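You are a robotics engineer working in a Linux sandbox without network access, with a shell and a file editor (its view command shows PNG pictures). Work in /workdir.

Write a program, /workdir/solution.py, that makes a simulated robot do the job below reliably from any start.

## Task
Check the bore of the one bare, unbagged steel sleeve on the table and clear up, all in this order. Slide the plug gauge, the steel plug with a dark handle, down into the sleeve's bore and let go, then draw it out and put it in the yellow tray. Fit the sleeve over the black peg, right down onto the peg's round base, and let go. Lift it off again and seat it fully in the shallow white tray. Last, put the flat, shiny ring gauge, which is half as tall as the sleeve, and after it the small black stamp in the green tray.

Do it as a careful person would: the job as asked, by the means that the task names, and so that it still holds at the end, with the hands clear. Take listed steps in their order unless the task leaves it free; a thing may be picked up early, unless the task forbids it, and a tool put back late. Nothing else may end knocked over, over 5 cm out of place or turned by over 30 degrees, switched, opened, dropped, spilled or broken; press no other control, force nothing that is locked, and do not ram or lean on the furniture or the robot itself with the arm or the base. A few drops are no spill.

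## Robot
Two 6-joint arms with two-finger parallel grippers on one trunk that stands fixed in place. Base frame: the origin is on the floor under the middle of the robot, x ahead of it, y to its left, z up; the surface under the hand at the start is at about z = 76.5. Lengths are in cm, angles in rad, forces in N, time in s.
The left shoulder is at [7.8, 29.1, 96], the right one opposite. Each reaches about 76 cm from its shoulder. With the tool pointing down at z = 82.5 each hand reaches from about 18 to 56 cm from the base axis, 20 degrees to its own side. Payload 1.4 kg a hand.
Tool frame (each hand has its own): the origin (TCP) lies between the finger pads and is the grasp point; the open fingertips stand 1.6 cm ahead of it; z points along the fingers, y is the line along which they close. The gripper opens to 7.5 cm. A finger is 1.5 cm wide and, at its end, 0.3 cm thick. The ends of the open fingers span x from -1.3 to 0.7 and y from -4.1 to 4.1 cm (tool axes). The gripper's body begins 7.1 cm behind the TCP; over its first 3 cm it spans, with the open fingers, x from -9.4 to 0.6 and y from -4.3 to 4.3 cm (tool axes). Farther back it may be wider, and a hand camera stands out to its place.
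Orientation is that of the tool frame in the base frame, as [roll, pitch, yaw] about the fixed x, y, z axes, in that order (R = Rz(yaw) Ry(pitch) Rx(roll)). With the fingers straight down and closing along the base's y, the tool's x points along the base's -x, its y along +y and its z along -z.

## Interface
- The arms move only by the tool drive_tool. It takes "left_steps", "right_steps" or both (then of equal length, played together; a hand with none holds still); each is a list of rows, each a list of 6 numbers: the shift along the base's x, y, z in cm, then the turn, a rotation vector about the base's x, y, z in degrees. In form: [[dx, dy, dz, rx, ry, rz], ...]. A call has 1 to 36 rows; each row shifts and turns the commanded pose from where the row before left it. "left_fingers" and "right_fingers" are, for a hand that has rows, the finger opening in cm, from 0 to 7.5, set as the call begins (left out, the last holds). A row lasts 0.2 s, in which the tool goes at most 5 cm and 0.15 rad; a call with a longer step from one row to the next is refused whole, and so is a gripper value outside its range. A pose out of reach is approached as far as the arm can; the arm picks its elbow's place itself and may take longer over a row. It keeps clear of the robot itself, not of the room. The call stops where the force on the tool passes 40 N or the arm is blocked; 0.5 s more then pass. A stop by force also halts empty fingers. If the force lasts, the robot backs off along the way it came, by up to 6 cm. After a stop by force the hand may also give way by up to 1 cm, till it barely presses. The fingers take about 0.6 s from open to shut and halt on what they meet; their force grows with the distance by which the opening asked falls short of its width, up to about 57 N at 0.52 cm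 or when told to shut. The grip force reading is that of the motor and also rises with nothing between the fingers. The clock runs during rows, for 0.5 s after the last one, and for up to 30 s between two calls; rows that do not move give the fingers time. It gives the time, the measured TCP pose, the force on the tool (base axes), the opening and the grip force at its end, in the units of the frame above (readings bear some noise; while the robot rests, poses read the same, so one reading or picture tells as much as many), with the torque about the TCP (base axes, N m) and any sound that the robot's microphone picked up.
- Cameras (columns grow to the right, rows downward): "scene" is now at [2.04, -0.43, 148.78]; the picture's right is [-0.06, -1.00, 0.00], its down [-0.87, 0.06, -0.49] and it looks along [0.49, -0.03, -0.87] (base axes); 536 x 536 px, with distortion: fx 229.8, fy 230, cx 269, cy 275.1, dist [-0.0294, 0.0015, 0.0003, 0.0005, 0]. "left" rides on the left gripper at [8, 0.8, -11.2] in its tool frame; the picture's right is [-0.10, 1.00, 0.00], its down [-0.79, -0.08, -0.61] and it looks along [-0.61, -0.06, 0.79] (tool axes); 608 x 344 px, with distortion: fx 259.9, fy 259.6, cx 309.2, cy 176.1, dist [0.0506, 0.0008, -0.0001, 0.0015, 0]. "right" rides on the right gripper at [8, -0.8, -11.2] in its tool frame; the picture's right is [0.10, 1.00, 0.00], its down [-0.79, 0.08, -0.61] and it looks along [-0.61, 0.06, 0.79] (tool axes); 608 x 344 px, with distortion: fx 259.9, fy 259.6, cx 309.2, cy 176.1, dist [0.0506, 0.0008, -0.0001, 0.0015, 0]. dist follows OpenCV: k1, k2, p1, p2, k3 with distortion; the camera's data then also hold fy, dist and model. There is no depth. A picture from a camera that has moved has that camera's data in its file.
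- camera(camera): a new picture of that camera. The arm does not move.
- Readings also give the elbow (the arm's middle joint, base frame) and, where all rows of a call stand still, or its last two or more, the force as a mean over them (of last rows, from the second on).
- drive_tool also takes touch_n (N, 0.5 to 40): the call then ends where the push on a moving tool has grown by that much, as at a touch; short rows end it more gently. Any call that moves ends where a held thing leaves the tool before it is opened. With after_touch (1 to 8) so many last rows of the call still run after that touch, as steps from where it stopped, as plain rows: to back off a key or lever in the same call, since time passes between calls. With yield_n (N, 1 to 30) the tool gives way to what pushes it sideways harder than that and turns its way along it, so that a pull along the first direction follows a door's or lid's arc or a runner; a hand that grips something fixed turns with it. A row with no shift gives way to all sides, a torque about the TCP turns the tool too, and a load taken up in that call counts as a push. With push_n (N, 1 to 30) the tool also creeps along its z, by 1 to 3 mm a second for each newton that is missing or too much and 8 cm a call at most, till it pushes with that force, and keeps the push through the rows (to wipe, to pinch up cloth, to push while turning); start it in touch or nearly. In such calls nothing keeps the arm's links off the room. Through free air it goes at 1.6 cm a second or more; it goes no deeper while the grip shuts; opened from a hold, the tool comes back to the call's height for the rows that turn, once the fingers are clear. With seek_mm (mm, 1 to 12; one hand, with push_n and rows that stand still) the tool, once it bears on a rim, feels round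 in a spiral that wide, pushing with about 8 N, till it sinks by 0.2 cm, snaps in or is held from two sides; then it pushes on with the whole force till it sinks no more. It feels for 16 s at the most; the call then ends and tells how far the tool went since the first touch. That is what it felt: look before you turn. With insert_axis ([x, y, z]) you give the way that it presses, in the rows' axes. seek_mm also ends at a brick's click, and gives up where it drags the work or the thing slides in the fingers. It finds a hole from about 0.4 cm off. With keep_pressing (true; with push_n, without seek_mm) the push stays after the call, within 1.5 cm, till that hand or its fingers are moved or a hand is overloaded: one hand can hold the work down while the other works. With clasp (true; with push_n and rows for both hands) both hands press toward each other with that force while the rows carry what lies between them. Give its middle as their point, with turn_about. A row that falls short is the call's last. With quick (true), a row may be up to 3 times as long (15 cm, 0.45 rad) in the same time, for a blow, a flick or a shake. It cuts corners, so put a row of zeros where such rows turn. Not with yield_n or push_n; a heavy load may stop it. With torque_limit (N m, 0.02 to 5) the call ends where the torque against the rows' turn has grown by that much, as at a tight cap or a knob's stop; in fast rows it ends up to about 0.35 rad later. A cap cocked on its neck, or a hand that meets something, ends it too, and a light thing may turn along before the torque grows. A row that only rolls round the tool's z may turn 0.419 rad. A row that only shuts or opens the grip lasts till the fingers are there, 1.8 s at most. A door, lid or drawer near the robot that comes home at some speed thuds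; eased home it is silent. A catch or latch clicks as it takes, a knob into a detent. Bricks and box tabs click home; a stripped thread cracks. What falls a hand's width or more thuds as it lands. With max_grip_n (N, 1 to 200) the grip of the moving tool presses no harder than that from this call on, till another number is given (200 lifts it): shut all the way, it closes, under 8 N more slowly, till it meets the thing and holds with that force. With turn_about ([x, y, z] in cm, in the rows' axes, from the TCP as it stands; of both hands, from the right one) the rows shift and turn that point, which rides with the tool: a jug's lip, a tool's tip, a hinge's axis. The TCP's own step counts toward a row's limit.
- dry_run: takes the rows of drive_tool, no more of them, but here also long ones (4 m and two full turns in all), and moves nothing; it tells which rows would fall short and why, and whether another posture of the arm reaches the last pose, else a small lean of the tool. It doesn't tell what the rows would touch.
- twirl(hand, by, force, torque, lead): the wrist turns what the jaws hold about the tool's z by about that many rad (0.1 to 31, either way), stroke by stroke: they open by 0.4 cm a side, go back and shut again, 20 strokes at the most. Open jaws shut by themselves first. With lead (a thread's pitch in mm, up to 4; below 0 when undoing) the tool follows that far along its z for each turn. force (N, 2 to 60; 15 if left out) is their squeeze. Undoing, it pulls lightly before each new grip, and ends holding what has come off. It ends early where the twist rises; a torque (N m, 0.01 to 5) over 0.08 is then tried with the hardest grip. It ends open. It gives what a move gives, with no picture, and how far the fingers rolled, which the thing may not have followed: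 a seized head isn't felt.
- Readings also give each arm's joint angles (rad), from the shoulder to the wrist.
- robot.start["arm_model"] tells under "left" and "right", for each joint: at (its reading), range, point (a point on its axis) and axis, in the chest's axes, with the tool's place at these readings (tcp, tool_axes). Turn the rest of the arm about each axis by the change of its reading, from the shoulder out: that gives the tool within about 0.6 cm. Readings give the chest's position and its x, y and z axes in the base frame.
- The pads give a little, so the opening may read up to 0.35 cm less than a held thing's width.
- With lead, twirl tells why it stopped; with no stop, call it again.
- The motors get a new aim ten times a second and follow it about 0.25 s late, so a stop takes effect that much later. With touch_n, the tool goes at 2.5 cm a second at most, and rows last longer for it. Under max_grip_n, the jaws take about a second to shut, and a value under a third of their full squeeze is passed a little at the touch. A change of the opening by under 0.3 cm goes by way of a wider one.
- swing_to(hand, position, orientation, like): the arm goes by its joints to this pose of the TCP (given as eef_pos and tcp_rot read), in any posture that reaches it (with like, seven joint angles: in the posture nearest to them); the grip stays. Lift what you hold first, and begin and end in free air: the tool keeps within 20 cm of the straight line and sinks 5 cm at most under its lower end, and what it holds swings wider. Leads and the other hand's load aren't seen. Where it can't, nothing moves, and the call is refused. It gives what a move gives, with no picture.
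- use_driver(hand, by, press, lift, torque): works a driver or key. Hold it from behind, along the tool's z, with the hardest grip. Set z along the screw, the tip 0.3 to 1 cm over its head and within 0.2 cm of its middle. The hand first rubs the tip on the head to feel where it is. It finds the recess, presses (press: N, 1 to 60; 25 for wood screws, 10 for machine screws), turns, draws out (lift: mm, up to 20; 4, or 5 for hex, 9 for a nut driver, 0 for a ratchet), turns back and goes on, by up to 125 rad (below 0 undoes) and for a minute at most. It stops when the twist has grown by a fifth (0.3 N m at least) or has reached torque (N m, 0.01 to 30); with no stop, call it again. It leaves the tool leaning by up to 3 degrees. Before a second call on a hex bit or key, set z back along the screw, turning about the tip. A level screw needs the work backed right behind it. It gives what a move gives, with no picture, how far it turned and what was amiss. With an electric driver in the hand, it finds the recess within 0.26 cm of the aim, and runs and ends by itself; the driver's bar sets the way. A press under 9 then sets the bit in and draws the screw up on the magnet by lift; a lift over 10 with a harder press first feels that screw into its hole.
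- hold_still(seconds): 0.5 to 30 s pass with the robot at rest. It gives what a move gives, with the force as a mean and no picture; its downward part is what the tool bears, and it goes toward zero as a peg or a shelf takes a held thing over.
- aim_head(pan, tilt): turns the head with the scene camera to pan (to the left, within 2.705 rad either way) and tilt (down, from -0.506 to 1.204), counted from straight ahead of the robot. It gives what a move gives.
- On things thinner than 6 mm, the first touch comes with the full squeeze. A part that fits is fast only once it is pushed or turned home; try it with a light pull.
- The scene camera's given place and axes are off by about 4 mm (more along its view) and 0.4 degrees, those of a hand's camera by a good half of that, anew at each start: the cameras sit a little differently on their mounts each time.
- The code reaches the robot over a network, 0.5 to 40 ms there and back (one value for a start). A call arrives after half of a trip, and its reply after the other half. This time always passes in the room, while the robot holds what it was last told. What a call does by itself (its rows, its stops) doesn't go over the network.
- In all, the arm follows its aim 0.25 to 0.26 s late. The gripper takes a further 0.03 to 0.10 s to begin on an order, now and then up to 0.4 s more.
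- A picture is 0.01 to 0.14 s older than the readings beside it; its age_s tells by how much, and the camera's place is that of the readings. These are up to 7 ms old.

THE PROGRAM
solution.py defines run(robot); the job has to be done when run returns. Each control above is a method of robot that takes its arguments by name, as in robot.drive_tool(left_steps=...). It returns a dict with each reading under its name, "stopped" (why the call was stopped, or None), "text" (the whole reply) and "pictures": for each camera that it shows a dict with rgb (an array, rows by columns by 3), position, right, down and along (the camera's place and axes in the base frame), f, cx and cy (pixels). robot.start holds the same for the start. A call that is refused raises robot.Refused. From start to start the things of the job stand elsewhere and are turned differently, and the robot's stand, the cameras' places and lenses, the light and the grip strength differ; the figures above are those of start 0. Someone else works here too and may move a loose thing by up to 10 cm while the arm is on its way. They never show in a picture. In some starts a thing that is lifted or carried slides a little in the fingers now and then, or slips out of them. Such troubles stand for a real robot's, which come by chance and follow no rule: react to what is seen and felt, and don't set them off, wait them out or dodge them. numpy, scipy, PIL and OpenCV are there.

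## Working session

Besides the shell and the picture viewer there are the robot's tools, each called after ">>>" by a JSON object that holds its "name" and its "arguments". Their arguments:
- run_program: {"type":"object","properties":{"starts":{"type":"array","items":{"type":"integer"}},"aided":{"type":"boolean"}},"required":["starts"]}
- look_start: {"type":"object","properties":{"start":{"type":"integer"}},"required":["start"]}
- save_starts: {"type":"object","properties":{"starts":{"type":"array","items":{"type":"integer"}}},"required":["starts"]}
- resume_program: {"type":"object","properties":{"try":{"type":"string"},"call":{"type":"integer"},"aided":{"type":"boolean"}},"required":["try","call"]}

Start 0 reads:
clock: 0.0
left_eef_pos: [29.65, 15.46, 102.99]
left_tcp_rot: [3.138, 0.007, 3.14]
left_ft_force: [-1.0, -0.3, 0.8]
left_wrist_torque: [0.03, -0.03, 0.01]
left_opening: 7.51
left_gripper_force: 0.0
left_joint angles: [0.482, 0.182, 0.0, 1.426, 1.529, 1.578, 0.48]
left_elbow: [12.01, 26.89, 121.99]
right_eef_pos: [26.32, -45.18, 103.09]
right_tcp_rot: [-3.129, 0.0, 3.141]
right_ft_force: [0.5, 0.5, 0.1]
right_wrist_torque: [0.0, -0.01, -0.01]
right_opening: 7.51
right_gripper_force: 0.1
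right_joint angles: [-0.545, 0.08, 0.0, 1.539, 1.517, 1.581, -0.545]
right_elbow: [9.5, -32.12, 122.33]
chest position: [0.0, -0.0, 96.02]
chest axes: [[1.0, 0.0, 0.0], [0.0, 1.0, 0.0], [0.0, 0.0, 1.0]]
head pan, tilt: [-0.065, 1.058]
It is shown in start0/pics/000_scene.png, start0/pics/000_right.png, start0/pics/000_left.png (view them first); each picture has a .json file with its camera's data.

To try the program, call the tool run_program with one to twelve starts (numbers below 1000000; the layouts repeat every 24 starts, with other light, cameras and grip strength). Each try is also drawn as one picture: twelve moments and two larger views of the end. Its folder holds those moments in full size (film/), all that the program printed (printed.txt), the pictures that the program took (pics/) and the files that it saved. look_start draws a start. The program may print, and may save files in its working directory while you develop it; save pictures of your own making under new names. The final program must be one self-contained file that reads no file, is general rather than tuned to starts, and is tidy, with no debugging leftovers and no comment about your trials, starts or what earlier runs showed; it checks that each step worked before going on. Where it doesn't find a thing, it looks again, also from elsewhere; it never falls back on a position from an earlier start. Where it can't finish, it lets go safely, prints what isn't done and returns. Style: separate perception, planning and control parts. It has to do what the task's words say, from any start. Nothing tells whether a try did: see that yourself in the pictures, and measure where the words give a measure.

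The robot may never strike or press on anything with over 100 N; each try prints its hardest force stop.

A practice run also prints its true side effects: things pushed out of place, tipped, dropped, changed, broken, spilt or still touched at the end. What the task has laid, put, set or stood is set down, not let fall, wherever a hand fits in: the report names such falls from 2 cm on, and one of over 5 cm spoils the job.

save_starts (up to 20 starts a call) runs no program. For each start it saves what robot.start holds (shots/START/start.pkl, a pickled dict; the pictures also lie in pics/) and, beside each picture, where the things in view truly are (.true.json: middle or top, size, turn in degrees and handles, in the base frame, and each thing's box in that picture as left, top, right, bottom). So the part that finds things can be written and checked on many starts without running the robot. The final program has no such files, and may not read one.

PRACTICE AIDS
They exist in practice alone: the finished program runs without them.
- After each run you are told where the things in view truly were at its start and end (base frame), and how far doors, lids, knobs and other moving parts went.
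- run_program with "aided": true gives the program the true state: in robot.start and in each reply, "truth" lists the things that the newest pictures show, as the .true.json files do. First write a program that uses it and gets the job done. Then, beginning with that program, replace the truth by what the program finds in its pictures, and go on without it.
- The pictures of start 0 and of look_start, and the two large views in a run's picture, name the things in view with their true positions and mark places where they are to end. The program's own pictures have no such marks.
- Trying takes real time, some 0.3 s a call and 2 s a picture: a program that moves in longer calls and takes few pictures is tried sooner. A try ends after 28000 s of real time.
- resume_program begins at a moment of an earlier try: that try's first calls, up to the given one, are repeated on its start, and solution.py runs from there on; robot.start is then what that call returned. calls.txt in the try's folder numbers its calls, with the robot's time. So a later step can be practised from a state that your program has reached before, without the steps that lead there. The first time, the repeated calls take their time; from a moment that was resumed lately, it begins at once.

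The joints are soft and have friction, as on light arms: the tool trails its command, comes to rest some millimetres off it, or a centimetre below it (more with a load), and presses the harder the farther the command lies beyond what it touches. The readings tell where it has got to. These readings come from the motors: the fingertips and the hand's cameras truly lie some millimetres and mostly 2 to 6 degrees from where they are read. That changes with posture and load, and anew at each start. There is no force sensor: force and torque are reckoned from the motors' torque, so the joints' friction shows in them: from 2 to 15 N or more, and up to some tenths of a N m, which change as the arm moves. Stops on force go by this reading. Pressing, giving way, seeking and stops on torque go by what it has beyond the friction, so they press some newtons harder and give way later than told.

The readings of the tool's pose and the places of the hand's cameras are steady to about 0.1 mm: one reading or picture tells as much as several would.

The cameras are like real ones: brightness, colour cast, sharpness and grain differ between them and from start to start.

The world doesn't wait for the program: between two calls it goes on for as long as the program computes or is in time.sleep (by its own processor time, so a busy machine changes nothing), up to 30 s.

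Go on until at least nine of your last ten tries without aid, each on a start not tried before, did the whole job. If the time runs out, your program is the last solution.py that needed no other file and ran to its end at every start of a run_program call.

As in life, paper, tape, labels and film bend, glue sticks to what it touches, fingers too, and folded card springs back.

```bash
cd /workdir; ls -laR . | head -50; cat start0/pics/*.json; nproc; free -g; python3 -c "import cv2, numpy, scipy; print(cv2.__version__, numpy.__version__, scipy.__version__)"; pip list 2>/dev/null
```

```text
.:
total 16
drwxr-xr-x  4 agent agent 4096 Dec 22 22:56 .
drwxr-xr-x 22 root  root  4096 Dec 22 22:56 ..
drwxr-xr-x  2 agent agent 4096 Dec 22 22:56 pics
drwxr-xr-x  3 agent agent 4096 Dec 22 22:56 start0

./pics:
total 8
drwxr-xr-x 2 agent agent 4096 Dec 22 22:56 .
drwxr-xr-x 4 agent agent 4096 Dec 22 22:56 ..

./start0:
total 12
drwxr-xr-x 3 agent agent 4096 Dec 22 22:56 .
drwxr-xr-x 4 agent agent 4096 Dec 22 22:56 ..
drwxr-xr-x 2 agent agent 4096 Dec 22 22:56 pics

./start0/pics:
total 976
drwxr-xr-x 2 agent agent   4096 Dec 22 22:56 .
drwxr-xr-x 3 agent agent   4096 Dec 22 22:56 ..
-rw-r--r-- 1 agent agent    273 Jan  1  1970 000_left.json
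-rw-r--r-- 1 agent agent 347935 Jan  1  1970 000_left.png
-rw-r--r-- 1 agent agent    275 Jan  1  1970 000_right.json
-rw-r--r-- 1 agent agent 260155 Jan  1  1970 000_right.png
-rw-r--r-- 1 agent agent    273 Jan  1  1970 000_scene.json
-rw-r--r-- 1 agent agent 367518 Jan  1  1970 000_scene.png
{"position": [21.62, 16.26, 114.1], "right": [0.1006, 0.995, 0.0038], "down": [0.7823, -0.0815, 0.6175], "along": [0.6147, -0.0591, -0.7865], "f": 259.9, "cx": 309.2, "cy": 176.1, "fy": 259.6, "dist": [0.0506, 0.0008, -0.0001, 0.0015, 0], "model": "radial", "age_s": 0.046}{"position": [18.3, -45.78, 114.38], "right": [-0.0968, 0.9952, -0.0131], "down": [0.7874, 0.0846, 0.6105], "along": [0.6087, 0.0488, -0.7919], "f": 259.9, "cx": 309.2, "cy": 176.1, "fy": 259.6, "dist": [0.0506, 0.0008, -0.0001, 0.0015, 0], "model": "radial", "age_s": 0.036}{"position": [2.04, -0.43, 148.78], "right": [-0.0647, -0.9979, 0.0], "down": [-0.8694, 0.0564, -0.4908], "along": [0.4898, -0.0318, -0.8713], "f": 229.8, "cx": 269.0, "cy": 275.1, "fy": 230.0, "dist": [-0.0294, 0.0015, 0.0003, 0.0005, 0], "model": "radial", "age_s": 0.03}2
               total        used        free      shared  buff/cache   available
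Mem:               3           0           3           0           0           3
Swap:              0           0           0
4.12.0 2.3.5 1.16.1
```

View /workdir/start0/pics/000_scene.png

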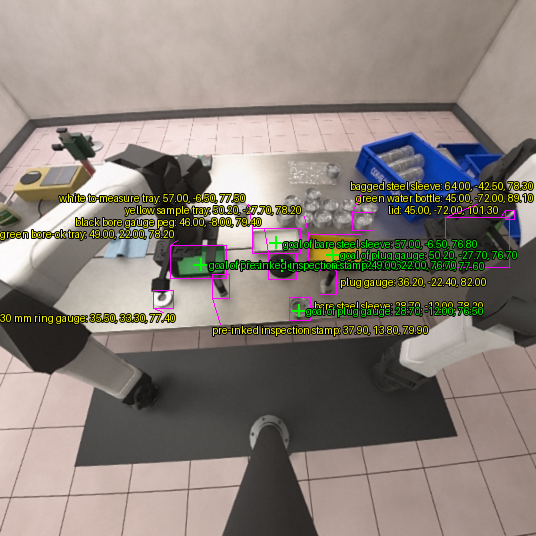

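View /workdir/start0/pics/000_right.png

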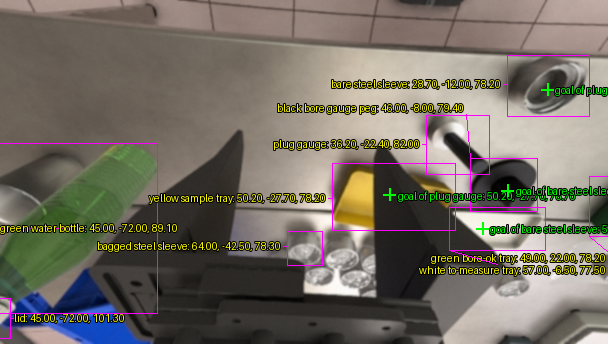

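View /workdir/start0/pics/000_left.png

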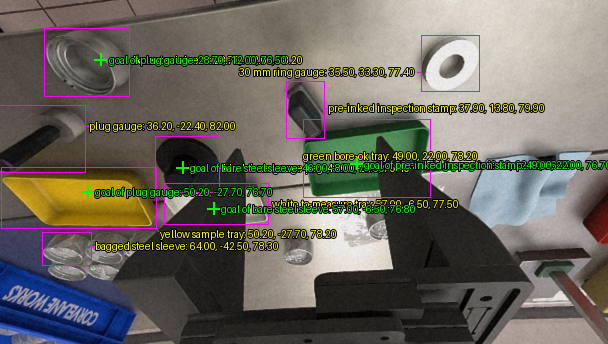

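>>> {"name": "save_starts", "arguments": {"starts": [0,1,2,3,4,5,6,7,8,9,10,11]}}

```text
shots/0: start.pkl, pics/000_scene.true.json, pics/000_right.true.json, pics/000_left.true.json
shots/1: start.pkl, pics/000_scene.true.json, pics/000_right.true.json, pics/000_left.true.json
shots/2: start.pkl, pics/000_scene.true.json, pics/000_right.true.json, pics/000_left.true.json
shots/3: start.pkl, pics/000_scene.true.json, pics/000_right.true.json, pics/000_left.true.json
shots/4: start.pkl, pics/000_scene.true.json, pics/000_right.true.json, pics/000_left.true.json
shots/5: start.pkl, pics/000_scene.true.json, pics/000_right.true.json, pics/000_left.true.json
shots/6: start.pkl, pics/000_scene.true.json, pics/000_right.true.json, pics/000_left.true.json
shots/7: start.pkl, pics/000_scene.true.json, pics/000_right.true.json, pics/000_left.true.json
shots/8: start.pkl, pics/000_scene.true.json, pics/000_right.true.json, pics/000_left.true.json
shots/9: start.pkl, pics/000_scene.true.json, pics/000_right.true.json, pics/000_left.true.json
shots/10: start.pkl, pics/000_scene.true.json, pics/000_right.true.json, pics/000_left.true.json
shots/11: start.pkl, pics/000_scene.true.json, pics/000_right.true.json, pics/000_left.true.json
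```

```bash
cd /workdir; ls -R shots/0; cat shots/0/pics/000_scene.true.json; echo; python3 -c "
import pickle
d=pickle.load(open('shots/0/start.pkl','rb'))
for k,v in d.items():
    if k=='pictures':
        for c,p in v.items():
            print(c,{a:(b if a!='rgb' else b.shape) for a,b in p.items()})
    else: print(k,':',v)
"
```

```text
shots/0:
pics
start.pkl

shots/0/pics:
000_left.json
000_left.png
000_left.true.json
000_right.json
000_right.png
000_right.true.json
000_scene.json
000_scene.png
000_scene.true.json
{"time_s": 0.0, "things": [{"name": "plug gauge", "centre": [36.2, -22.4, 82.0], "size": [4.6, 4.6, 11.0], "yaw": 127.0, "tilt": 0, "foot_top_z": [76.5, 87.5], "box": [319, 270, 336, 294]}, {"name": "sleeve's bore", "top": [28.7, -12.0, 76.5], "size": [4.6, 4.6], "yaw": 18.0}, {"name": "yellow sample tray", "top": [50.2, -27.7, 76.7], "size": [17.0, 10.0], "yaw": 79.0}, {"name": "bare steel sleeve", "centre": [28.7, -12.0, 78.2], "size": [6.8, 6.8, 3.5], "yaw": 18.0, "tilt": 0, "foot_top_z": [76.5, 80.0], "box": [289, 297, 310, 320]}, {"name": "base of the gauge peg", "top": [46.0, -8.0, 77.6], "size": [8.0, 8.0], "yaw": 90.0}, {"name": "white to-measure tray", "top": [57.0, -6.5, 76.8], "size": [16.6, 8.6], "yaw": 90.0}, {"name": "30 mm ring gauge", "centre": [35.5, 33.3, 77.4], "size": [6.2, 6.2, 1.8], "yaw": 36.0, "tilt": 0, "foot_top_z": [76.5, 78.3], "box": [153, 290, 173, 308]}, {"name": "green bore-ok tray", "top": [49.0, 22.0, 76.7], "size": [17.0, 10.0], "yaw": 90.0}, {"name": "pre-inked inspection stamp", "centre": [37.9, 13.8, 79.9], "size": [5.8, 2.8, 6.8], "yaw": 27.0, "tilt": 0, "foot_top_z": [76.5, 83.3], "box": [212, 274, 229, 298]}, {"name": "green bore-ok tray", "centre": [49.0, 22.0, 78.2], "size": [19.0, 12.0, 3.5], "yaw": 90.0, "tilt":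 0, "foot_top_z": [76.5, 80.0], "box": [170, 245, 226, 278]}, {"name": "lid", "centre": [45.0, -72.0, 101.3], "size": [3.3, 3.3, 1.6], "yaw": 90.0, "tilt": 0, "foot_top_z": [100.5, 102.1], "box": [505, 210, 514, 219]}, {"name": "green water bottle", "centre": [45.0, -72.0, 89.1], "size": [7.4, 7.4, 25.3], "yaw": 90.0, "tilt": 0, "foot_top_z": [76.5, 101.8], "box": [445, 217, 509, 267]}, {"name": "black bore gauge peg", "centre": [46.0, -8.0, 79.4], "size": [10.0, 10.0, 5.8], "yaw": 90.0, "tilt": 0, "foot_top_z": [76.5, 82.3], "box": [268, 253, 296, 279]}, {"name": "yellow sample tray", "centre": [50.2, -27.7, 78.2], "size": [19.0, 12.0, 3.5], "yaw": 79.0, "tilt": 0, "foot_top_z": [76.5, 80.0], "box": [308, 234, 361, 269]}, {"name": "white to-measure tray", "centre": [57.0, -6.5, 77.5], "size": [18.0, 10.0, 2.0], "yaw": 90.0, "tilt": 0, "foot_top_z": [76.5, 78.5], "box": [252, 228, 300, 253]}, {"name": "bagged steel sleeve", "centre": [64.0, -42.5, 78.3], "size": [7.0, 7.0, 3.6], "yaw": 53.0, "tilt": 0, "foot_top_z": [76.5, 80.1], "box": [352, 212, 373, 230]}]}
stopped : None
text : clock: 0.0
left_eef_pos: [29.65, 15.46, 102.99]
left_tcp_rot: [3.138, 0.007, 3.14]
left_ft_force: [-1.0, -0.3, 0.8]
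left_wrist_torque: [0.03, -0.03, 0.01]
left_opening: 7.51
left_gripper_force: 0.0
left_joint angles: [0.482, 0.182, 0.0, 1.426, 1.529, 1.578, 0.48]
left_elbow: [12.01, 26.89, 121.99]
right_eef_pos: [26.32, -45.18, 103.09]
right_tcp_rot: [-3.129, 0.0, 3.141]
right_ft_force: [0.5, 0.5, 0.1]
right_wrist_torque: [0.0, -0.01, -0.01]
right_opening: 7.51
right_gripper_force: 0.1
right_joint angles: [-0.545, 0.08, 0.0, 1.539, 1.517, 1.581, -0.545]
right_elbow: [9.5, -32.12, 122.33]
chest position: [0.0, -0.0, 96.02]
chest axes: [[1.0, 0.0, 0.0], [0.0, 1.0, 0.0], [0.0, 0.0, 1.0]]
head pan, tilt: [-0.065, 1.058]
clock : 0.0
left_eef_pos : [29.65, 15.46, 102.99]
left_tcp_rot : [3.138, 0.007, 3.14]
left_ft_force : [-1.0, -0.3, 0.8]
left_wrist_torque : [0.03, -0.03, 0.01]
left_opening : 7.51
left_gripper_force : 0.0
left_joint angles : [0.482, 0.182, 0.0, 1.426, 1.529, 1.578, 0.48]
left_elbow : [12.01, 26.89, 121.99]
right_eef_pos : [26.32, -45.18, 103.09]
right_tcp_rot : [-3.129, 0.0, 3.141]
right_ft_force : [0.5, 0.5, 0.1]
right_wrist_torque : [0.0, -0.01, -0.01]
right_opening : 7.51
right_gripper_force : 0.1
right_joint angles : [-0.545, 0.08, 0.0, 1.539, 1.517, 1.581, -0.545]
right_elbow : [9.5, -32.12, 122.33]
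chest position : [0.0, -0.0, 96.02]
chest axes : [[1.0, 0.0, 0.0], [0.0, 1.0, 0.0], [0.0, 0.0, 1.0]]
head pan, tilt : [-0.065, 1.058]
scene {'position': array([  2.04,  -0.43, 148.78]), 'right': array([-0.0647, -0.9979,  0.    ]), 'down': array([-0.8694,  0.0564, -0.4908]), 'along': array([ 0.4898, -0.0318, -0.8713]), 'f': 229.8, 'cx': 269.0, 'cy': 275.1, 'fy': 230.0, 'dist': array([-0.0294,  0.0015,  0.0003,  0.0005,  0.    ]), 'model': 'radial', 'age_s': 0.03, 'rgb': (536, 536, 3)}
right {'position': array([ 18.3 , -45.78, 114.38]), 'right': array([-0.0968,  0.9952, -0.0131]), 'down': array([0.7874, 0.0846, 0.6105]), 'along': array([ 0.6087,  0.0488, -0.7919]), 'f': 259.9, 'cx': 309.2, 'cy': 176.1, 'fy': 259.6, 'dist': array([ 0.0506,  0.0008, -0.0001,  0.0015,  0.    ]), 'model': 'radial', 'age_s': 0.036, 'rgb': (344, 608, 3)}
left {'position': array([ 21.62,  16.26, 114.1 ]), 'right': array([0.1006, 0.995 , 0.0038]), 'down': array([ 0.7823, -0.0815,  0.6175]), 'along': array([ 0.6147, -0.0591, -0.7865]), 'f': 259.9, 'cx': 309.2, 'cy': 176.1, 'fy': 259.6, 'dist': array([ 0.0506,  0.0008, -0.0001,  0.0015,  0.    ]), 'model': 'radial', 'age_s': 0.046, 'rgb': (344, 608, 3)}
arm_model : {'left': {'at': [0.48189, 0.18169, 0.0, 1.42611, 1.52873, 1.57778, 0.48014], 'range': [[-2.58309, 3.01942], [-1.53589, 2.05949], [0.0, 0.0], [0.03491, 3.05433], [-1.53589, 1.53589], [0.03491, 3.10669], [-2.05949, 2.05949]], 'point': [[6.0, 30.0, -4.09], [7.77, 29.07, 0.0], [7.77, 29.07, 0.0], [12.0, 26.86, 25.97], [33.89, 15.41, 31.06], [37.42, 13.56, 23.68], [33.95, 15.41, 20.13]], 'axis': [[0.0, 0.0, -1.0], [0.4635, 0.8861, 0.0], [0.0, 0.0, 0.0], [0.4635, 0.8861, 0.0], [0.4635, 0.8861, 0.0], [0.8861, -0.4635, 0.0051], [-0.0078, -0.0039, 1.0]], 'slides': [False, False, False, False, False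, False, False], 'tcp': [29.65, 15.47, 6.99], 'tool_axes': [[-1.0, 0.0018, -0.0078], [0.0018, 1.0, 0.0039], [0.0078, 0.0039, -1.0]]}, 'right': {'at': [-0.54437, 0.07976, 0.0, 1.53938, 1.51634, 1.58162, -0.54489], 'range': [[-2.58309, 3.01942], [-1.53589, 2.05949], [0.0, 0.0], [0.03491, 3.05433], [-1.53589, 1.53589], [0.03491, 3.10669], [-2.05949, 2.05949]], 'point': [[6.0, -30.0, -4.09], [7.71, -31.03, 0.0], [7.71, -31.03, 0.0], [9.51, -32.12, 26.32], [30.7, -44.94, 31.12], [34.11, -47.02, 23.75], [30.73, -45.01, 20.19]], 'axis': [[0.0, 0.0, 1.0], [0.5178, 0.8555, 0.0], [0.0, 0.0, 0.0], [0.5178, 0.8555, 0.0], [0.5178, 0.8555, 0.0], [-0.8555, 0.5178, -0.0061], [-0.0004, -0.0125, -0.9999]], 'slides': [False, False, False, False, False, False, False], 'tcp': [26.33, -45.18, 7.1], 'tool_axes': [[-1.0, -0.0006, 0.0004], [-0.0006, 0.9999, -0.0125], [-0.0004, -0.0125, -0.9999]]}}
```

>>> {"name": "save_starts", "arguments": {"starts": [12,13,14,15,16,17,18,19,20,21,22,23]}}

```text
shots/12: start.pkl, pics/000_scene.true.json, pics/000_right.true.json, pics/000_left.true.json
shots/13: start.pkl, pics/000_scene.true.json, pics/000_right.true.json, pics/000_left.true.json
shots/14: start.pkl, pics/000_scene.true.json, pics/000_right.true.json, pics/000_left.true.json
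shots/15: start.pkl, pics/000_scene.true.json, pics/000_right.true.json, pics/000_left.true.json
shots/16: start.pkl, pics/000_scene.true.json, pics/000_right.true.json, pics/000_left.true.json
shots/17: start.pkl, pics/000_scene.true.json, pics/000_right.true.json, pics/000_left.true.json
shots/18: start.pkl, pics/000_scene.true.json, pics/000_right.true.json, pics/000_left.true.json
shots/19: start.pkl, pics/000_scene.true.json, pics/000_right.true.json, pics/000_left.true.json
shots/20: start.pkl, pics/000_scene.true.json, pics/000_right.true.json, pics/000_left.true.json
shots/21: start.pkl, pics/000_scene.true.json, pics/000_right.true.json, pics/000_left.true.json
shots/22: start.pkl, pics/000_scene.true.json, pics/000_right.true.json, pics/000_left.true.json
shots/23: start.pkl, pics/000_scene.true.json, pics/000_right.true.json, pics/000_left.true.json
```

```bash
cd /workdir; mkdir -p dev view; cat > dev/lay.py <<'E'
import json,pickle,sys
for s in range(24):
    th={}
    for c in ['scene','left','right']:
        t=json.load(open(f'shots/{s}/pics/000_{c}.true.json'))
        for x in t['things']:
            if 'centre' in x: th.setdefault(x['name']+str(x['centre']),x)
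    d=pickle.load(open(f'shots/{s}/start.pkl','rb'))
    print('---',s,d['left_eef_pos'],d['right_eef_pos'],d['head pan, tilt'],d['pictures']['scene']['position'], d['pictures']['scene']['f'],d['pictures']['left']['f'],d['chest position'])
    for k,x in sorted(th.items()):
        print('   ',x['name'],x['centre'],x['size'],x['yaw'],x['tilt'],x['foot_top_z'])
E
python3 dev/lay.py
```

```text
--- 0 [29.65, 15.46, 102.99] [26.32, -45.18, 103.09] [-0.065, 1.058] [  2.04  -0.43 148.78] 229.8 259.9 [0.0, -0.0, 96.02]
    30 mm ring gauge [35.5, 33.3, 77.4] [6.2, 6.2, 1.8] 36.0 0 [76.5, 78.3]
    bagged steel sleeve [64.0, -42.5, 78.3] [7.0, 7.0, 3.6] 53.0 0 [76.5, 80.1]
    bare steel sleeve [28.7, -12.0, 78.2] [6.8, 6.8, 3.5] 18.0 0 [76.5, 80.0]
    black bore gauge peg [46.0, -8.0, 79.4] [10.0, 10.0, 5.8] 90.0 0 [76.5, 82.3]
    green bore-ok tray [49.0, 22.0, 78.2] [19.0, 12.0, 3.5] 90.0 0 [76.5, 80.0]
    green water bottle [45.0, -72.0, 89.1] [7.4, 7.4, 25.3] 90.0 0 [76.5, 101.8]
    lid [45.0, -72.0, 101.3] [3.3, 3.3, 1.6] 90.0 0 [100.5, 102.1]
    plug gauge [36.2, -22.4, 82.0] [4.6, 4.6, 11.0] 127.0 0 [76.5, 87.5]
    pre-inked inspection stamp [37.9, 13.8, 79.9] [5.8, 2.8, 6.8] 27.0 0 [76.5, 83.3]
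    white to-measure tray [57.0, -6.5, 77.5] [18.0, 10.0, 2.0] 90.0 0 [76.5, 78.5]
    yellow sample tray [50.2, -27.7, 78.2] [19.0, 12.0, 3.5] 79.0 0 [76.5, 80.0]
--- 1 [24.69, 11.34, 103.04] [39.7, -30.08, 88.45] [0.002, 0.946] [  2.76   0.   149.55] 236.8 259.9 [0.01, -0.01, 95.99]
    30 mm ring gauge [37.0, 39.0, 77.4] [6.2, 6.2, 1.8] 86.0 0 [76.5, 78.3]
    bagged steel sleeve [64.0, -42.5, 78.3] [7.0, 7.0, 3.6] 53.0 0 [76.5, 80.1]
    bagged steel sleeve [65.3, -34.5, 78.3] [7.0, 7.0, 3.6] 34.0 0 [76.5, 80.1]
    bagged steel sleeve [66.3, -18.9, 78.3] [7.0, 7.0, 3.6] -172.0 0 [76.5, 80.1]
    bagged steel sleeve [66.3, -26.5, 78.3] [7.0, 7.0, 3.6] 112.0 0 [76.5, 80.1]
    bagged steel sleeve [72.5, -30.5, 78.3] [7.0, 7.0, 3.6] -129.0 0 [76.5, 80.1]
    bare steel sleeve [29.6, 1.0, 78.2] [6.8, 6.8, 3.5] 20.0 0 [76.5, 80.0]
    black bore gauge peg [46.0, -8.0, 79.4] [10.0, 10.0, 5.8] 90.0 0 [76.5, 82.3]
    plug gauge [36.7, -19.1, 82.0] [4.6, 4.6, 11.0] -178.0 0 [76.5, 87.5]
    pre-inked inspection stamp [48.6, 8.1, 79.9] [5.8, 2.8, 6.8] 154.0 0 [76.5, 83.3]
    white to-measure tray [57.0, -6.5, 77.5] [18.0, 10.0, 2.0] 90.0 0 [76.5, 78.5]
    yellow sample tray [48.0, -25.0, 78.2] [19.0, 12.0, 3.5] 90.0 0 [76.5, 80.0]
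--- 2 [30.32, 30.01, 102.97] [24.96, -47.37, 103.06] [-0.028, 0.88] [  3.14  -0.22 150.06] 298.4 259.9 [0.01, -0.0, 96.0]
    30 mm ring gauge [37.5, 29.3, 77.4] [6.2, 6.2, 1.8] 88.0 0 [76.5, 78.3]
    bare steel sleeve [39.4, -11.0, 78.2] [6.8, 6.8, 3.5] -171.0 0 [76.5, 80.0]
    green bore-ok tray [51.1, 15.1, 78.2] [19.0, 12.0, 3.5] -5.0 0 [76.5, 80.0]
    green water bottle [50.0, -72.0, 89.1] [7.4, 7.4, 25.3] 90.0 0 [76.5, 101.8]
    lid [50.0, -72.0, 101.3] [3.3, 3.3, 1.6] 90.0 0 [100.5, 102.1]
    plug gauge [40.7, -27.9, 82.0] [4.6, 4.6, 11.0] 168.0 0 [76.5, 87.5]
    pre-inked inspection stamp [39.2, -0.7, 79.9] [5.8, 2.8, 6.8] -166.0 0 [76.5, 83.3]
    yellow sample tray [53.7, -33.7, 78.2] [19.0, 12.0, 3.5] 106.0 0 [76.5, 80.0]
--- 3 [25.13, 10.5, 103.15] [24.92, -11.6, 103.12] [-0.065, 0.885] [  3.1   -0.49 150.03] 282.2 259.9 [0.01, -0.0, 96.01]
    30 mm ring gauge [34.6, 29.6, 77.4] [6.2, 6.2, 1.8] -112.0 0 [76.5, 78.3]
    bare steel sleeve [33.4, -2.2, 78.2] [6.8, 6.8, 3.5] -176.0 0 [76.5, 80.0]
    black bore gauge peg [46.0, -13.0, 79.4] [10.0, 10.0, 5.8] 90.0 0 [76.5, 82.3]
    green bore-ok tray [48.6, 22.0, 78.2] [19.0, 12.0, 3.5] 82.0 0 [76.5, 80.0]
    plug gauge [34.4, -16.4, 82.0] [4.6, 4.6, 11.0] 69.0 0 [76.5, 87.5]
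    pre-inked inspection stamp [35.2, 17.7, 79.9] [5.8, 2.8, 6.8] 123.0 0 [76.5, 83.3]
    white to-measure tray [57.0, -11.5, 77.5] [18.0, 10.0, 2.0] 90.0 0 [76.5, 78.5]
    yellow sample tray [37.4, -32.6, 78.2] [19.0, 12.0, 3.5] -61.0 0 [76.5, 80.0]
--- 4 [28.61, 17.07, 103.1] [40.15, -30.07, 89.01] [-0.098, 1.134] [  1.49  -0.6  148.28] 267.9 259.9 [-0.01, 0.02, 96.01]
    30 mm ring gauge [38.4, 29.3, 77.4] [6.2, 6.2, 1.8] -91.0 0 [76.5, 78.3]
    bagged steel sleeve [69.0, -37.5, 78.3] [7.0, 7.0, 3.6] 53.0 0 [76.5, 80.1]
    bagged steel sleeve [70.3, -29.5, 78.3] [7.0, 7.0, 3.6] 34.0 0 [76.5, 80.1]
    bagged steel sleeve [71.3, -13.9, 78.3] [7.0, 7.0, 3.6] -172.0 0 [76.5, 80.1]
    bagged steel sleeve [71.3, -21.5, 78.3] [7.0, 7.0, 3.6] 112.0 0 [76.5, 80.1]
    bare steel sleeve [36.0, 3.1, 78.2] [6.8, 6.8, 3.5] 40.0 0 [76.5, 80.0]
    black bore gauge peg [51.0, -3.0, 79.4] [10.0, 10.0, 5.8] 90.0 0 [76.5, 82.3]
    green bore-ok tray [54.0, 27.0, 78.2] [19.0, 12.0, 3.5] 90.0 0 [76.5, 80.0]
    plug gauge [40.0, -6.2, 82.0] [4.6, 4.6, 11.0] 43.0 0 [76.5, 87.5]
    pre-inked inspection stamp [43.3, 16.9, 79.9] [5.8, 2.8, 6.8] -143.0 0 [76.5, 83.3]
    yellow sample tray [49.5, -30.6, 78.2] [19.0, 12.0, 3.5] 135.0 0 [76.5, 80.0]
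--- 5 [32.56, 22.48, 103.02] [39.47, -29.99, 88.43] [0.028, 1.201] [  1.03   0.16 147.9 ] 277.2 259.9 [-0.0, 0.0, 96.0]
    30 mm ring gauge [31.5, 32.5, 77.4] [6.2, 6.2, 1.8] -101.0 0 [76.5, 78.3]
    bagged steel sleeve [64.0, -42.5, 78.3] [7.0, 7.0, 3.6] 53.0 0 [76.5, 80.1]
    bagged steel sleeve [65.3, -34.5, 78.3] [7.0, 7.0, 3.6] 34.0 0 [76.5, 80.1]
    bagged steel sleeve [66.3, -18.9, 78.3] [7.0, 7.0, 3.6] -172.0 0 [76.5, 80.1]
    bagged steel sleeve [66.3, -26.5, 78.3] [7.0, 7.0, 3.6] 112.0 0 [76.5, 80.1]
    bare steel sleeve [29.0, -4.0, 78.2] [6.8, 6.8, 3.5] 151.0 0 [76.5, 80.0]
    black bore gauge peg [46.0, -8.0, 79.4] [10.0, 10.0, 5.8] 90.0 0 [76.5, 82.3]
    plug gauge [29.5, -13.5, 82.0] [4.6, 4.6, 11.0] -172.0 0 [76.5, 87.5]
    pre-inked inspection stamp [30.3, 14.3, 79.9] [5.8, 2.8, 6.8] -103.0 0 [76.5, 83.3]
    white to-measure tray [57.0, -6.5, 77.5] [18.0, 10.0, 2.0] 90.0 0 [76.5, 78.5]
    yellow sample tray [38.4, -26.6, 78.2] [19.0, 12.0, 3.5] -3.0 0 [76.5, 80.0]
--- 6 [30.69, 30.02, 103.1] [25.07, -47.33, 103.01] [-0.253, 1.19] [  0.92  -1.42 147.96] 254.7 259.9 [0.01, 0.01, 96.01]
    30 mm ring gauge [33.8, 21.6, 77.4] [6.2, 6.2, 1.8] 115.0 0 [76.5, 78.3]
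    bare steel sleeve [33.1, -10.0, 78.2] [6.8, 6.8, 3.5] 21.0 0 [76.5, 80.0]
    green bore-ok tray [52.6, 17.6, 78.2] [19.0, 12.0, 3.5] 88.0 0 [76.5, 80.0]
    green water bottle [50.0, -72.0, 89.1] [7.4, 7.4, 25.3] 90.0 0 [76.5, 101.8]
    lid [50.0, -72.0, 101.3] [3.3, 3.3, 1.6] 90.0 0 [100.5, 102.1]
    plug gauge [47.6, -21.8, 82.0] [4.6, 4.6, 11.0] 1.0 0 [76.5, 87.5]
    pre-inked inspection stamp [35.8, 0.3, 79.9] [5.8, 2.8, 6.8] 12.0 0 [76.5, 83.3]
    yellow sample tray [47.9, -37.1, 78.2] [19.0, 12.0, 3.5] -37.0 0 [76.5, 80.0]
--- 7 [24.76, 11.52, 103.05] [25.35, -9.95, 103.13] [-0.003, 0.988] [ 2.5100e+00 -3.0000e-02  1.4925e+02] 234.4 259.9 [-0.0, 0.02, 95.99]
    30 mm ring gauge [35.6, 39.4, 77.4] [6.2, 6.2, 1.8] -166.0 0 [76.5, 78.3]
    bare steel sleeve [37.6, -5.4, 78.2] [6.8, 6.8, 3.5] 125.0 0 [76.5, 80.0]
    black bore gauge peg [51.0, -8.0, 79.4] [10.0, 10.0, 5.8] 90.0 0 [76.5, 82.3]
    green bore-ok tray [54.9, 27.7, 78.2] [19.0, 12.0, 3.5] 95.0 0 [76.5, 80.0]
    plug gauge [37.1, -16.5, 82.0] [4.6, 4.6, 11.0] 18.0 0 [76.5, 87.5]
    pre-inked inspection stamp [48.2, 10.1, 79.9] [5.8, 2.8, 6.8] -141.0 0 [76.5, 83.3]
    white to-measure tray [62.0, -6.5, 77.5] [18.0, 10.0, 2.0] 90.0 0 [76.5, 78.5]
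    yellow sample tray [42.4, -33.7, 78.2] [19.0, 12.0, 3.5] -7.0 0 [76.5, 80.0]
--- 8 [24.97, 30.57, 103.07] [39.76, -29.98, 88.33] [0.773, 1.052] [  0.19   4.67 148.81] 294.0 259.9 [0.0, 0.02, 96.01]
    30 mm ring gauge [3.3, 53.8, 77.4] [6.2, 6.2, 1.8] 175.0 0 [76.5, 78.3]
    bagged steel sleeve [35.7, 65.4, 78.5] [7.0, 7.0, 3.6] 175.0 0 [76.7, 80.3]
    bare steel sleeve [37.7, 14.5, 78.2] [6.8, 6.8, 3.5] -145.0 0 [76.5, 80.0]
    black bore gauge peg [45.3, 26.9, 79.4] [10.0, 10.0, 5.8] 135.0 0 [76.5, 82.3]
    green bore-ok tray [27.0, 49.6, 78.2] [19.0, 12.0, 3.5] -43.0 0 [76.5, 80.0]
    plug gauge [48.1, 4.7, 82.0] [4.6, 4.6, 11.0] 153.0 0 [76.5, 87.5]
    pre-inked inspection stamp [25.0, 35.2, 79.9] [5.8, 2.8, 6.8] -131.0 0 [76.5, 83.3]
    white to-measure tray [52.0, 35.7, 77.5] [18.0, 10.0, 2.0] 135.0 0 [76.5, 78.5]
    yellow sample tray [58.7, 16.3, 78.2] [19.0, 12.0, 3.5] 135.0 0 [76.5, 80.0]
--- 9 [29.06, 16.38, 103.15] [39.7, -30.24, 88.46] [0.145, 1.016] [  2.26   0.99 149.06] 247.6 259.9 [0.01, -0.0, 95.99]
    30 mm ring gauge [47.3, 33.4, 77.4] [6.2, 6.2, 1.8] 96.0 0 [76.5, 78.3]
    bagged steel sleeve [74.0, -42.5, 78.3] [7.0, 7.0, 3.6] 53.0 0 [76.5, 80.1]
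    bagged steel sleeve [75.3, -34.5, 78.3] [7.0, 7.0, 3.6] 34.0 0 [76.5, 80.1]
    bagged steel sleeve [76.3, -26.5, 78.3] [7.0, 7.0, 3.6] 112.0 0 [76.5, 80.1]
    bare steel sleeve [38.8, -8.3, 78.2] [6.8, 6.8, 3.5] -141.0 0 [76.5, 80.0]
    black bore gauge peg [56.0, -8.0, 79.4] [10.0, 10.0, 5.8] 90.0 0 [76.5, 82.3]
    green bore-ok tray [59.1, 20.7, 78.2] [19.0, 12.0, 3.5] 88.0 0 [76.5, 80.0]
    plug gauge [40.2, -20.8, 82.0] [4.6, 4.6, 11.0] 78.0 0 [76.5, 87.5]
    pre-inked inspection stamp [43.9, 9.5, 79.9] [5.8, 2.8, 6.8] 134.0 0 [76.5, 83.3]
    white to-measure tray [67.0, -6.5, 77.5] [18.0, 10.0, 2.0] 90.0 0 [76.5, 78.5]
    yellow sample tray [58.0, -25.0, 78.2] [19.0, 12.0, 3.5] 90.0 0 [76.5, 80.0]
--- 10 [28.77, 17.07, 103.12] [39.33, -30.11, 88.47] [-0.014, 1.054] [ 2.080e+00 -1.000e-01  1.488e+02] 281.5 259.9 [0.02, 0.0, 95.99]
    30 mm ring gauge [35.8, 28.3, 77.4] [6.2, 6.2, 1.8] 121.0 0 [76.5, 78.3]
    bagged steel sleeve [69.0, -42.5, 78.3] [7.0, 7.0, 3.6] 53.0 0 [76.5, 80.1]
    bagged steel sleeve [70.3, -34.5, 78.3] [7.0, 7.0, 3.6] 34.0 0 [76.5, 80.1]
    bagged steel sleeve [71.3, -18.9, 78.3] [7.0, 7.0, 3.6] -172.0 0 [76.5, 80.1]
    bagged steel sleeve [71.3, -26.5, 78.3] [7.0, 7.0, 3.6] 112.0 0 [76.5, 80.1]
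    bare steel sleeve [40.2, -0.6, 78.2] [6.8, 6.8, 3.5] 1.0 0 [76.5, 80.0]
    black bore gauge peg [51.0, -8.0, 79.4] [10.0, 10.0, 5.8] 90.0 0 [76.5, 82.3]
    plug gauge [42.2, -31.6, 82.0] [4.6, 4.6, 11.0] -108.0 0 [76.5, 87.5]
    pre-inked inspection stamp [48.6, 5.4, 79.9] [5.8, 2.8, 6.8] 73.0 0 [76.5, 83.3]
    white to-measure tray [62.0, -6.5, 77.5] [18.0, 10.0, 2.0] 90.0 0 [76.5, 78.5]
    yellow sample tray [53.0, -25.0, 78.2] [19.0, 12.0, 3.5] 90.0 0 [76.5, 80.0]
--- 11 [24.65, 11.53, 103.13] [39.81, -29.93, 88.41] [0.016, 0.937] [2.8100e+00 1.2000e-01 1.4962e+02] 252.6 259.9 [-0.02, 0.01, 96.0]
    30 mm ring gauge [44.7, 31.0, 77.4] [6.2, 6.2, 1.8] -110.0 0 [76.5, 78.3]
    bagged steel sleeve [74.0, -42.5, 78.3] [7.0, 7.0, 3.6] 53.0 0 [76.5, 80.1]
    bagged steel sleeve [75.3, -34.5, 78.3] [7.0, 7.0, 3.6] 34.0 0 [76.5, 80.1]
    bagged steel sleeve [76.3, -18.9, 78.3] [7.0, 7.0, 3.6] -172.0 0 [76.5, 80.1]
    bagged steel sleeve [76.3, -26.5, 78.3] [7.0, 7.0, 3.6] 112.0 0 [76.5, 80.1]
    bare steel sleeve [43.5, -1.4, 78.2] [6.8, 6.8, 3.5] -83.0 0 [76.5, 80.0]
    black bore gauge peg [56.0, -8.0, 79.4] [10.0, 10.0, 5.8] 90.0 0 [76.5, 82.3]
    plug gauge [46.8, -24.7, 82.0] [4.6, 4.6, 11.0] -78.0 0 [76.5, 87.5]
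    pre-inked inspection stamp [51.9, 4.1, 79.9] [5.8, 2.8, 6.8] 53.0 0 [76.5, 83.3]
    white to-measure tray [67.0, -6.5, 77.5] [18.0, 10.0, 2.0] 90.0 0 [76.5, 78.5]
    yellow sample tray [58.0, -25.0, 78.2] [19.0, 12.0, 3.5] 90.0 0 [76.5, 80.0]
--- 12 [24.99, 10.61, 103.16] [25.44, -46.83, 102.71] [-0.061, 0.922] [  2.89  -0.47 149.74] 231.6 259.9 [0.01, 0.02, 96.01]
    30 mm ring gauge [31.2, 31.5, 77.4] [6.2, 6.2, 1.8] 17.0 0 [76.5, 78.3]
    bare steel sleeve [33.4, -6.8, 78.2] [6.8, 6.8, 3.5] -114.0 0 [76.5, 80.0]
    black bore gauge peg [46.0, -13.0, 79.4] [10.0, 10.0, 5.8] 90.0 0 [76.5, 82.3]
    green bore-ok tray [49.7, 16.7, 78.2] [19.0, 12.0, 3.5] -86.0 0 [76.5, 80.0]
    green water bottle [45.0, -77.0, 89.1] [7.4, 7.4, 25.3] 90.0 0 [76.5, 101.8]
    plug gauge [44.3, -22.5, 82.0] [4.6, 4.6, 11.0] 50.0 0 [76.5, 87.5]
    pre-inked inspection stamp [32.9, 12.6, 79.9] [5.8, 2.8, 6.8] -158.0 0 [76.5, 83.3]
    yellow sample tray [40.6, -38.1, 78.2] [19.0, 12.0, 3.5] -173.0 0 [76.5, 80.0]
--- 13 [24.4, 12.11, 103.1] [26.35, -45.87, 103.06] [-0.023, 1.019] [  2.3   -0.15 149.03] 261.0 259.9 [0.01, 0.01, 95.98]
    30 mm ring gauge [30.2, 29.4, 77.4] [6.2, 6.2, 1.8] -12.0 0 [76.5, 78.3]
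    bare steel sleeve [30.4, -12.0, 78.2] [6.8, 6.8, 3.5] -29.0 0 [76.5, 80.0]
    black bore gauge peg [46.0, -8.0, 79.4] [10.0, 10.0, 5.8] 90.0 0 [76.5, 82.3]
    green bore-ok tray [48.8, 17.9, 78.2] [19.0, 12.0, 3.5] -80.0 0 [76.5, 80.0]
    green water bottle [45.0, -72.0, 89.1] [7.4, 7.4, 25.3] 90.0 0 [76.5, 101.8]
    lid [45.0, -72.0, 101.3] [3.3, 3.3, 1.6] 90.0 0 [100.5, 102.1]
    plug gauge [39.9, -17.3, 82.0] [4.6, 4.6, 11.0] 176.0 0 [76.5, 87.5]
    pre-inked inspection stamp [27.0, 16.2, 79.9] [5.8, 2.8, 6.8] 71.0 0 [76.5, 83.3]
    yellow sample tray [40.8, -32.2, 78.2] [19.0, 12.0, 3.5] -174.0 0 [76.5, 80.0]
--- 14 [25.66, 9.67, 103.01] [39.77, -30.21, 88.42] [-0.161, 1.077] [  1.84  -1.04 148.65] 255.1 259.9 [-0.0, -0.0, 95.99]
    30 mm ring gauge [36.0, 20.8, 77.4] [6.2, 6.2, 1.8] 153.0 0 [76.5, 78.3]
    bagged steel sleeve [64.0, -42.5, 78.3] [7.0, 7.0, 3.6] 53.0 0 [76.5, 80.1]
    bagged steel sleeve [65.3, -34.5, 78.3] [7.0, 7.0, 3.6] 34.0 0 [76.5, 80.1]
    bagged steel sleeve [66.3, -18.9, 78.3] [7.0, 7.0, 3.6] -172.0 0 [76.5, 80.1]
    bagged steel sleeve [66.3, -26.5, 78.3] [7.0, 7.0, 3.6] 112.0 0 [76.5, 80.1]
    bagged steel sleeve [72.5, -30.5, 78.3] [7.0, 7.0, 3.6] -129.0 0 [76.5, 80.1]
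    bare steel sleeve [35.6, -5.9, 78.2] [6.8, 6.8, 3.5] -177.0 0 [76.5, 80.0]
    black bore gauge peg [46.0, -8.0, 79.4] [10.0, 10.0, 5.8] 90.0 0 [76.5, 82.3]
    plug gauge [27.4, -16.6, 82.0] [4.6, 4.6, 11.0] -19.0 0 [76.5, 87.5]
    pre-inked inspection stamp [28.3, 11.3, 79.9] [5.8, 2.8, 6.8] 111.0 0 [76.5, 83.3]
    white to-measure tray [57.0, -6.5, 77.5] [18.0, 10.0, 2.0] 90.0 0 [76.5, 78.5]
    yellow sample tray [43.8, -28.9, 78.2] [19.0, 12.0, 3.5] -108.0 0 [76.5, 80.0]
--- 15 [27.68, 18.55, 103.17] [39.81, -30.02, 88.47] [0.017, 0.867] [3.2100e+00 1.4000e-01 1.5017e+02] 286.7 259.9 [0.0, -0.0, 96.02]
    30 mm ring gauge [46.5, 33.5, 77.4] [6.2, 6.2, 1.8] -175.0 0 [76.5, 78.3]
    bagged steel sleeve [74.0, -37.5, 78.3] [7.0, 7.0, 3.6] 53.0 0 [76.5, 80.1]
    bagged steel sleeve [75.3, -29.5, 78.3] [7.0, 7.0, 3.6] 34.0 0 [76.5, 80.1]
    bagged steel sleeve [76.3, -21.5, 78.3] [7.0, 7.0, 3.6] 112.0 0 [76.5, 80.1]
    bare steel sleeve [42.9, 4.3, 78.2] [6.8, 6.8, 3.5] -33.0 0 [76.5, 80.0]
    black bore gauge peg [56.0, -3.0, 79.4] [10.0, 10.0, 5.8] 90.0 0 [76.5, 82.3]
    green water bottle [55.0, -67.0, 89.1] [7.4, 7.4, 25.3] 90.0 0 [76.5, 101.8]
    plug gauge [43.3, -24.9, 82.0] [4.6, 4.6, 11.0] 64.0 0 [76.5, 87.5]
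    pre-inked inspection stamp [37.9, 25.7, 79.9] [5.8, 2.8, 6.8] 97.0 0 [76.5, 83.3]
    white to-measure tray [67.0, -1.5, 77.5] [18.0, 10.0, 2.0] 90.0 0 [76.5, 78.5]
    yellow sample tray [54.9, -22.7, 78.2] [19.0, 12.0, 3.5] 99.0 0 [76.5, 80.0]
--- 16 [25.2, 10.17, 103.11] [24.75, -11.37, 103.15] [0.024, 1.168] [  1.27   0.15 148.08] 270.0 259.9 [-0.0, -0.0, 96.0]
    30 mm ring gauge [46.0, 38.1, 77.4] [6.2, 6.2, 1.8] 179.0 0 [76.5, 78.3]
    bare steel sleeve [33.4, -1.1, 78.2] [6.8, 6.8, 3.5] -95.0 0 [76.5, 80.0]
    black bore gauge peg [51.0, -8.0, 79.4] [10.0, 10.0, 5.8] 90.0 0 [76.5, 82.3]
    green bore-ok tray [50.4, 22.8, 78.2] [19.0, 12.0, 3.5] 90.0 0 [76.5, 80.0]
    plug gauge [32.9, -18.7, 82.0] [4.6, 4.6, 11.0] -59.0 0 [76.5, 87.5]
    pre-inked inspection stamp [45.9, 3.8, 79.9] [5.8, 2.8, 6.8] -42.0 0 [76.5, 83.3]
    yellow sample tray [53.0, -30.6, 78.2] [19.0, 12.0, 3.5] 98.0 0 [76.5, 80.0]
--- 17 [32.19, 22.75, 103.04] [28.09, -43.67, 102.69] [0.058, 0.909] [  2.96   0.44 149.83] 280.0 259.9 [-0.0, -0.0, 96.01]
    30 mm ring gauge [43.3, 38.0, 77.4] [6.2, 6.2, 1.8] 1.0 0 [76.5, 78.3]
    bare steel sleeve [45.2, 4.5, 78.2] [6.8, 6.8, 3.5] -179.0 0 [76.5, 80.0]
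    black bore gauge peg [51.0, -8.0, 79.4] [10.0, 10.0, 5.8] 90.0 0 [76.5, 82.3]
    green bore-ok tray [52.5, 22.8, 78.2] [19.0, 12.0, 3.5] 106.0 0 [76.5, 80.0]
    green water bottle [50.0, -72.0, 89.1] [7.4, 7.4, 25.3] 90.0 0 [76.5, 101.8]
    lid [50.0, -72.0, 101.3] [3.3, 3.3, 1.6] 90.0 0 [100.5, 102.1]
    plug gauge [39.0, -11.5, 82.0] [4.6, 4.6, 11.0] -110.0 0 [76.5, 87.5]
    pre-inked inspection stamp [38.9, 20.4, 79.9] [5.8, 2.8, 6.8] -147.0 0 [76.5, 83.3]
    yellow sample tray [49.4, -28.7, 78.2] [19.0, 12.0, 3.5] -85.0 0 [76.5, 80.0]
--- 18 [24.5, 12.12, 103.14] [25.95, -46.34, 102.89] [-0.045, 1.052] [  2.09  -0.3  148.82] 264.6 259.9 [-0.0, -0.01, 96.01]
    30 mm ring gauge [34.8, 29.6, 77.4] [6.2, 6.2, 1.8] -43.0 0 [76.5, 78.3]
    bare steel sleeve [35.8, -13.4, 78.2] [6.8, 6.8, 3.5] 75.0 0 [76.5, 80.0]
    black bore gauge peg [51.0, -8.0, 79.4] [10.0, 10.0, 5.8] 90.0 0 [76.5, 82.3]
    green bore-ok tray [54.0, 22.0, 78.2] [19.0, 12.0, 3.5] 90.0 0 [76.5, 80.0]
    green water bottle [50.0, -72.0, 89.1] [7.4, 7.4, 25.3] 90.0 0 [76.5, 101.8]
    lid [50.0, -72.0, 101.3] [3.3, 3.3, 1.6] 90.0 0 [100.5, 102.1]
    plug gauge [49.0, -22.9, 82.0] [4.6, 4.6, 11.0] -38.0 0 [76.5, 87.5]
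    pre-inked inspection stamp [32.9, 8.1, 79.9] [5.8, 2.8, 6.8] 160.0 0 [76.5, 83.3]
    yellow sample tray [44.6, -35.3, 78.2] [19.0, 12.0, 3.5] -168.0 0 [76.5, 80.0]
--- 19 [24.73, 11.44, 103.14] [25.76, -46.53, 102.91] [0.0, 0.934] [  2.83  -0.   149.65] 237.2 259.9 [-0.0, 0.0, 96.0]
    30 mm ring gauge [38.6, 12.6, 77.4] [6.2, 6.2, 1.8] -42.0 0 [76.5, 78.3]
    bare steel sleeve [33.5, -6.3, 78.2] [6.8, 6.8, 3.5] -163.0 0 [76.5, 80.0]
    black bore gauge peg [51.0, -8.0, 79.4] [10.0, 10.0, 5.8] 90.0 0 [76.5, 82.3]
    green bore-ok tray [52.3, 22.6, 78.2] [19.0, 12.0, 3.5] 83.0 0 [76.5, 80.0]
    green water bottle [50.0, -72.0, 89.1] [7.4, 7.4, 25.3] 90.0 0 [76.5, 101.8]
    lid [50.0, -72.0, 101.3] [3.3, 3.3, 1.6] 90.0 0 [100.5, 102.1]
    plug gauge [36.8, -15.1, 82.0] [4.6, 4.6, 11.0] -167.0 0 [76.5, 87.5]
    pre-inked inspection stamp [45.7, 3.8, 79.9] [5.8, 2.8, 6.8] 144.0 0 [76.5, 83.3]
    yellow sample tray [46.4, -34.1, 78.2] [19.0, 12.0, 3.5] -18.0 0 [76.5, 80.0]
--- 20 [29.67, 15.81, 103.04] [30.68, -30.16, 88.45] [0.119, 0.946] [  2.71   0.87 149.56] 232.3 259.9 [-0.0, -0.0, 96.01]
    30 mm ring gauge [44.0, 34.2, 77.4] [6.2, 6.2, 1.8] 137.0 0 [76.5, 78.3]
    bagged steel sleeve [69.0, -42.5, 78.3] [7.0, 7.0, 3.6] 53.0 0 [76.5, 80.1]
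    bagged steel sleeve [70.3, -34.5, 78.3] [7.0, 7.0, 3.6] 34.0 0 [76.5, 80.1]
    bagged steel sleeve [71.3, -26.5, 78.3] [7.0, 7.0, 3.6] 112.0 0 [76.5, 80.1]
    bare steel sleeve [35.6, 1.4, 78.2] [6.8, 6.8, 3.5] 33.0 0 [76.5, 80.0]
    black bore gauge peg [51.0, -8.0, 79.4] [10.0, 10.0, 5.8] 90.0 0 [76.5, 82.3]
    green bore-ok tray [53.5, 18.2, 78.2] [19.0, 12.0, 3.5] -96.0 0 [76.5, 80.0]
    plug gauge [39.2, -26.3, 82.0] [4.6, 4.6, 11.0] -66.0 0 [76.5, 87.5]
    pre-inked inspection stamp [40.1, 23.1, 79.9] [5.8, 2.8, 6.8] 126.0 0 [76.5, 83.3]
    white to-measure tray [62.0, -6.5, 77.5] [18.0, 10.0, 2.0] 90.0 0 [76.5, 78.5]
    yellow sample tray [52.5, -30.0, 78.2] [19.0, 12.0, 3.5] -109.0 0 [76.5, 80.0]
--- 21 [24.34, 12.16, 103.09] [39.71, -30.32, 88.47] [-0.106, 1.148] [  1.39  -0.64 148.2 ] 265.3 259.9 [0.01, -0.01, 96.0]
    30 mm ring gauge [38.0, 31.2, 77.4] [6.2, 6.2, 1.8] 76.0 0 [76.5, 78.3]
    bagged steel sleeve [64.0, -42.5, 78.3] [7.0, 7.0, 3.6] 53.0 0 [76.5, 80.1]
    bagged steel sleeve [65.3, -34.5, 78.3] [7.0, 7.0, 3.6] 34.0 0 [76.5, 80.1]
    bagged steel sleeve [66.3, -18.9, 78.3] [7.0, 7.0, 3.6] -172.0 0 [76.5, 80.1]
    bagged steel sleeve [66.3, -26.5, 78.3] [7.0, 7.0, 3.6] 112.0 0 [76.5, 80.1]
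    bagged steel sleeve [72.5, -30.5, 78.3] [7.0, 7.0, 3.6] -129.0 0 [76.5, 80.1]
    bare steel sleeve [36.1, 1.2, 78.2] [6.8, 6.8, 3.5] -93.0 0 [76.5, 80.0]
    black bore gauge peg [46.0, -8.0, 79.4] [10.0, 10.0, 5.8] 90.0 0 [76.5, 82.3]
    plug gauge [44.8, -19.0, 82.0] [4.6, 4.6, 11.0] 126.0 0 [76.5, 87.5]
    pre-inked inspection stamp [28.6, 13.4, 79.9] [5.8, 2.8, 6.8] -18.0 0 [76.5, 83.3]
    white to-measure tray [57.0, -6.5, 77.5] [18.0, 10.0, 2.0] 90.0 0 [76.5, 78.5]
    yellow sample tray [46.2, -37.7, 78.2] [19.0, 12.0, 3.5] 121.0 0 [76.5, 80.0]
--- 22 [28.6, 40.67, 103.1] [39.81, -29.8, 88.42] [0.703, 1.009] [  0.72   4.51 149.11] 272.1 259.9 [0.01, -0.01, 96.01]
    30 mm ring gauge [4.0, 54.2, 77.4] [6.2, 6.2, 1.8] -137.0 0 [76.5, 78.3]
    bagged steel sleeve [32.2, 68.9, 78.5] [7.0, 7.0, 3.6] 175.0 0 [76.7, 80.3]
    bagged steel sleeve [51.2, 60.5, 78.3] [7.0, 7.0, 3.6] 92.0 0 [76.5, 80.1]
    bagged steel sleeve [60.5, 44.2, 78.3] [7.0, 7.0, 3.6] -25.0 0 [76.5, 80.1]
    bare steel sleeve [33.9, 19.8, 78.2] [6.8, 6.8, 3.5] -76.0 0 [76.5, 80.0]
    black bore gauge peg [41.7, 30.4, 79.4] [10.0, 10.0, 5.8] 135.0 0 [76.5, 82.3]
    green bore-ok tray [26.0, 52.8, 78.2] [19.0, 12.0, 3.5] -45.0 0 [76.5, 80.0]Traceback (most recent call last):
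  File "/workdir/dev/lay.py", line 11, in <module>
    print('   ',x['name'],x['centre'],x['size'],x['yaw'],x['tilt'],x['foot_top_z'])
                                      ~^^^^^^^^
KeyError: 'size'
```

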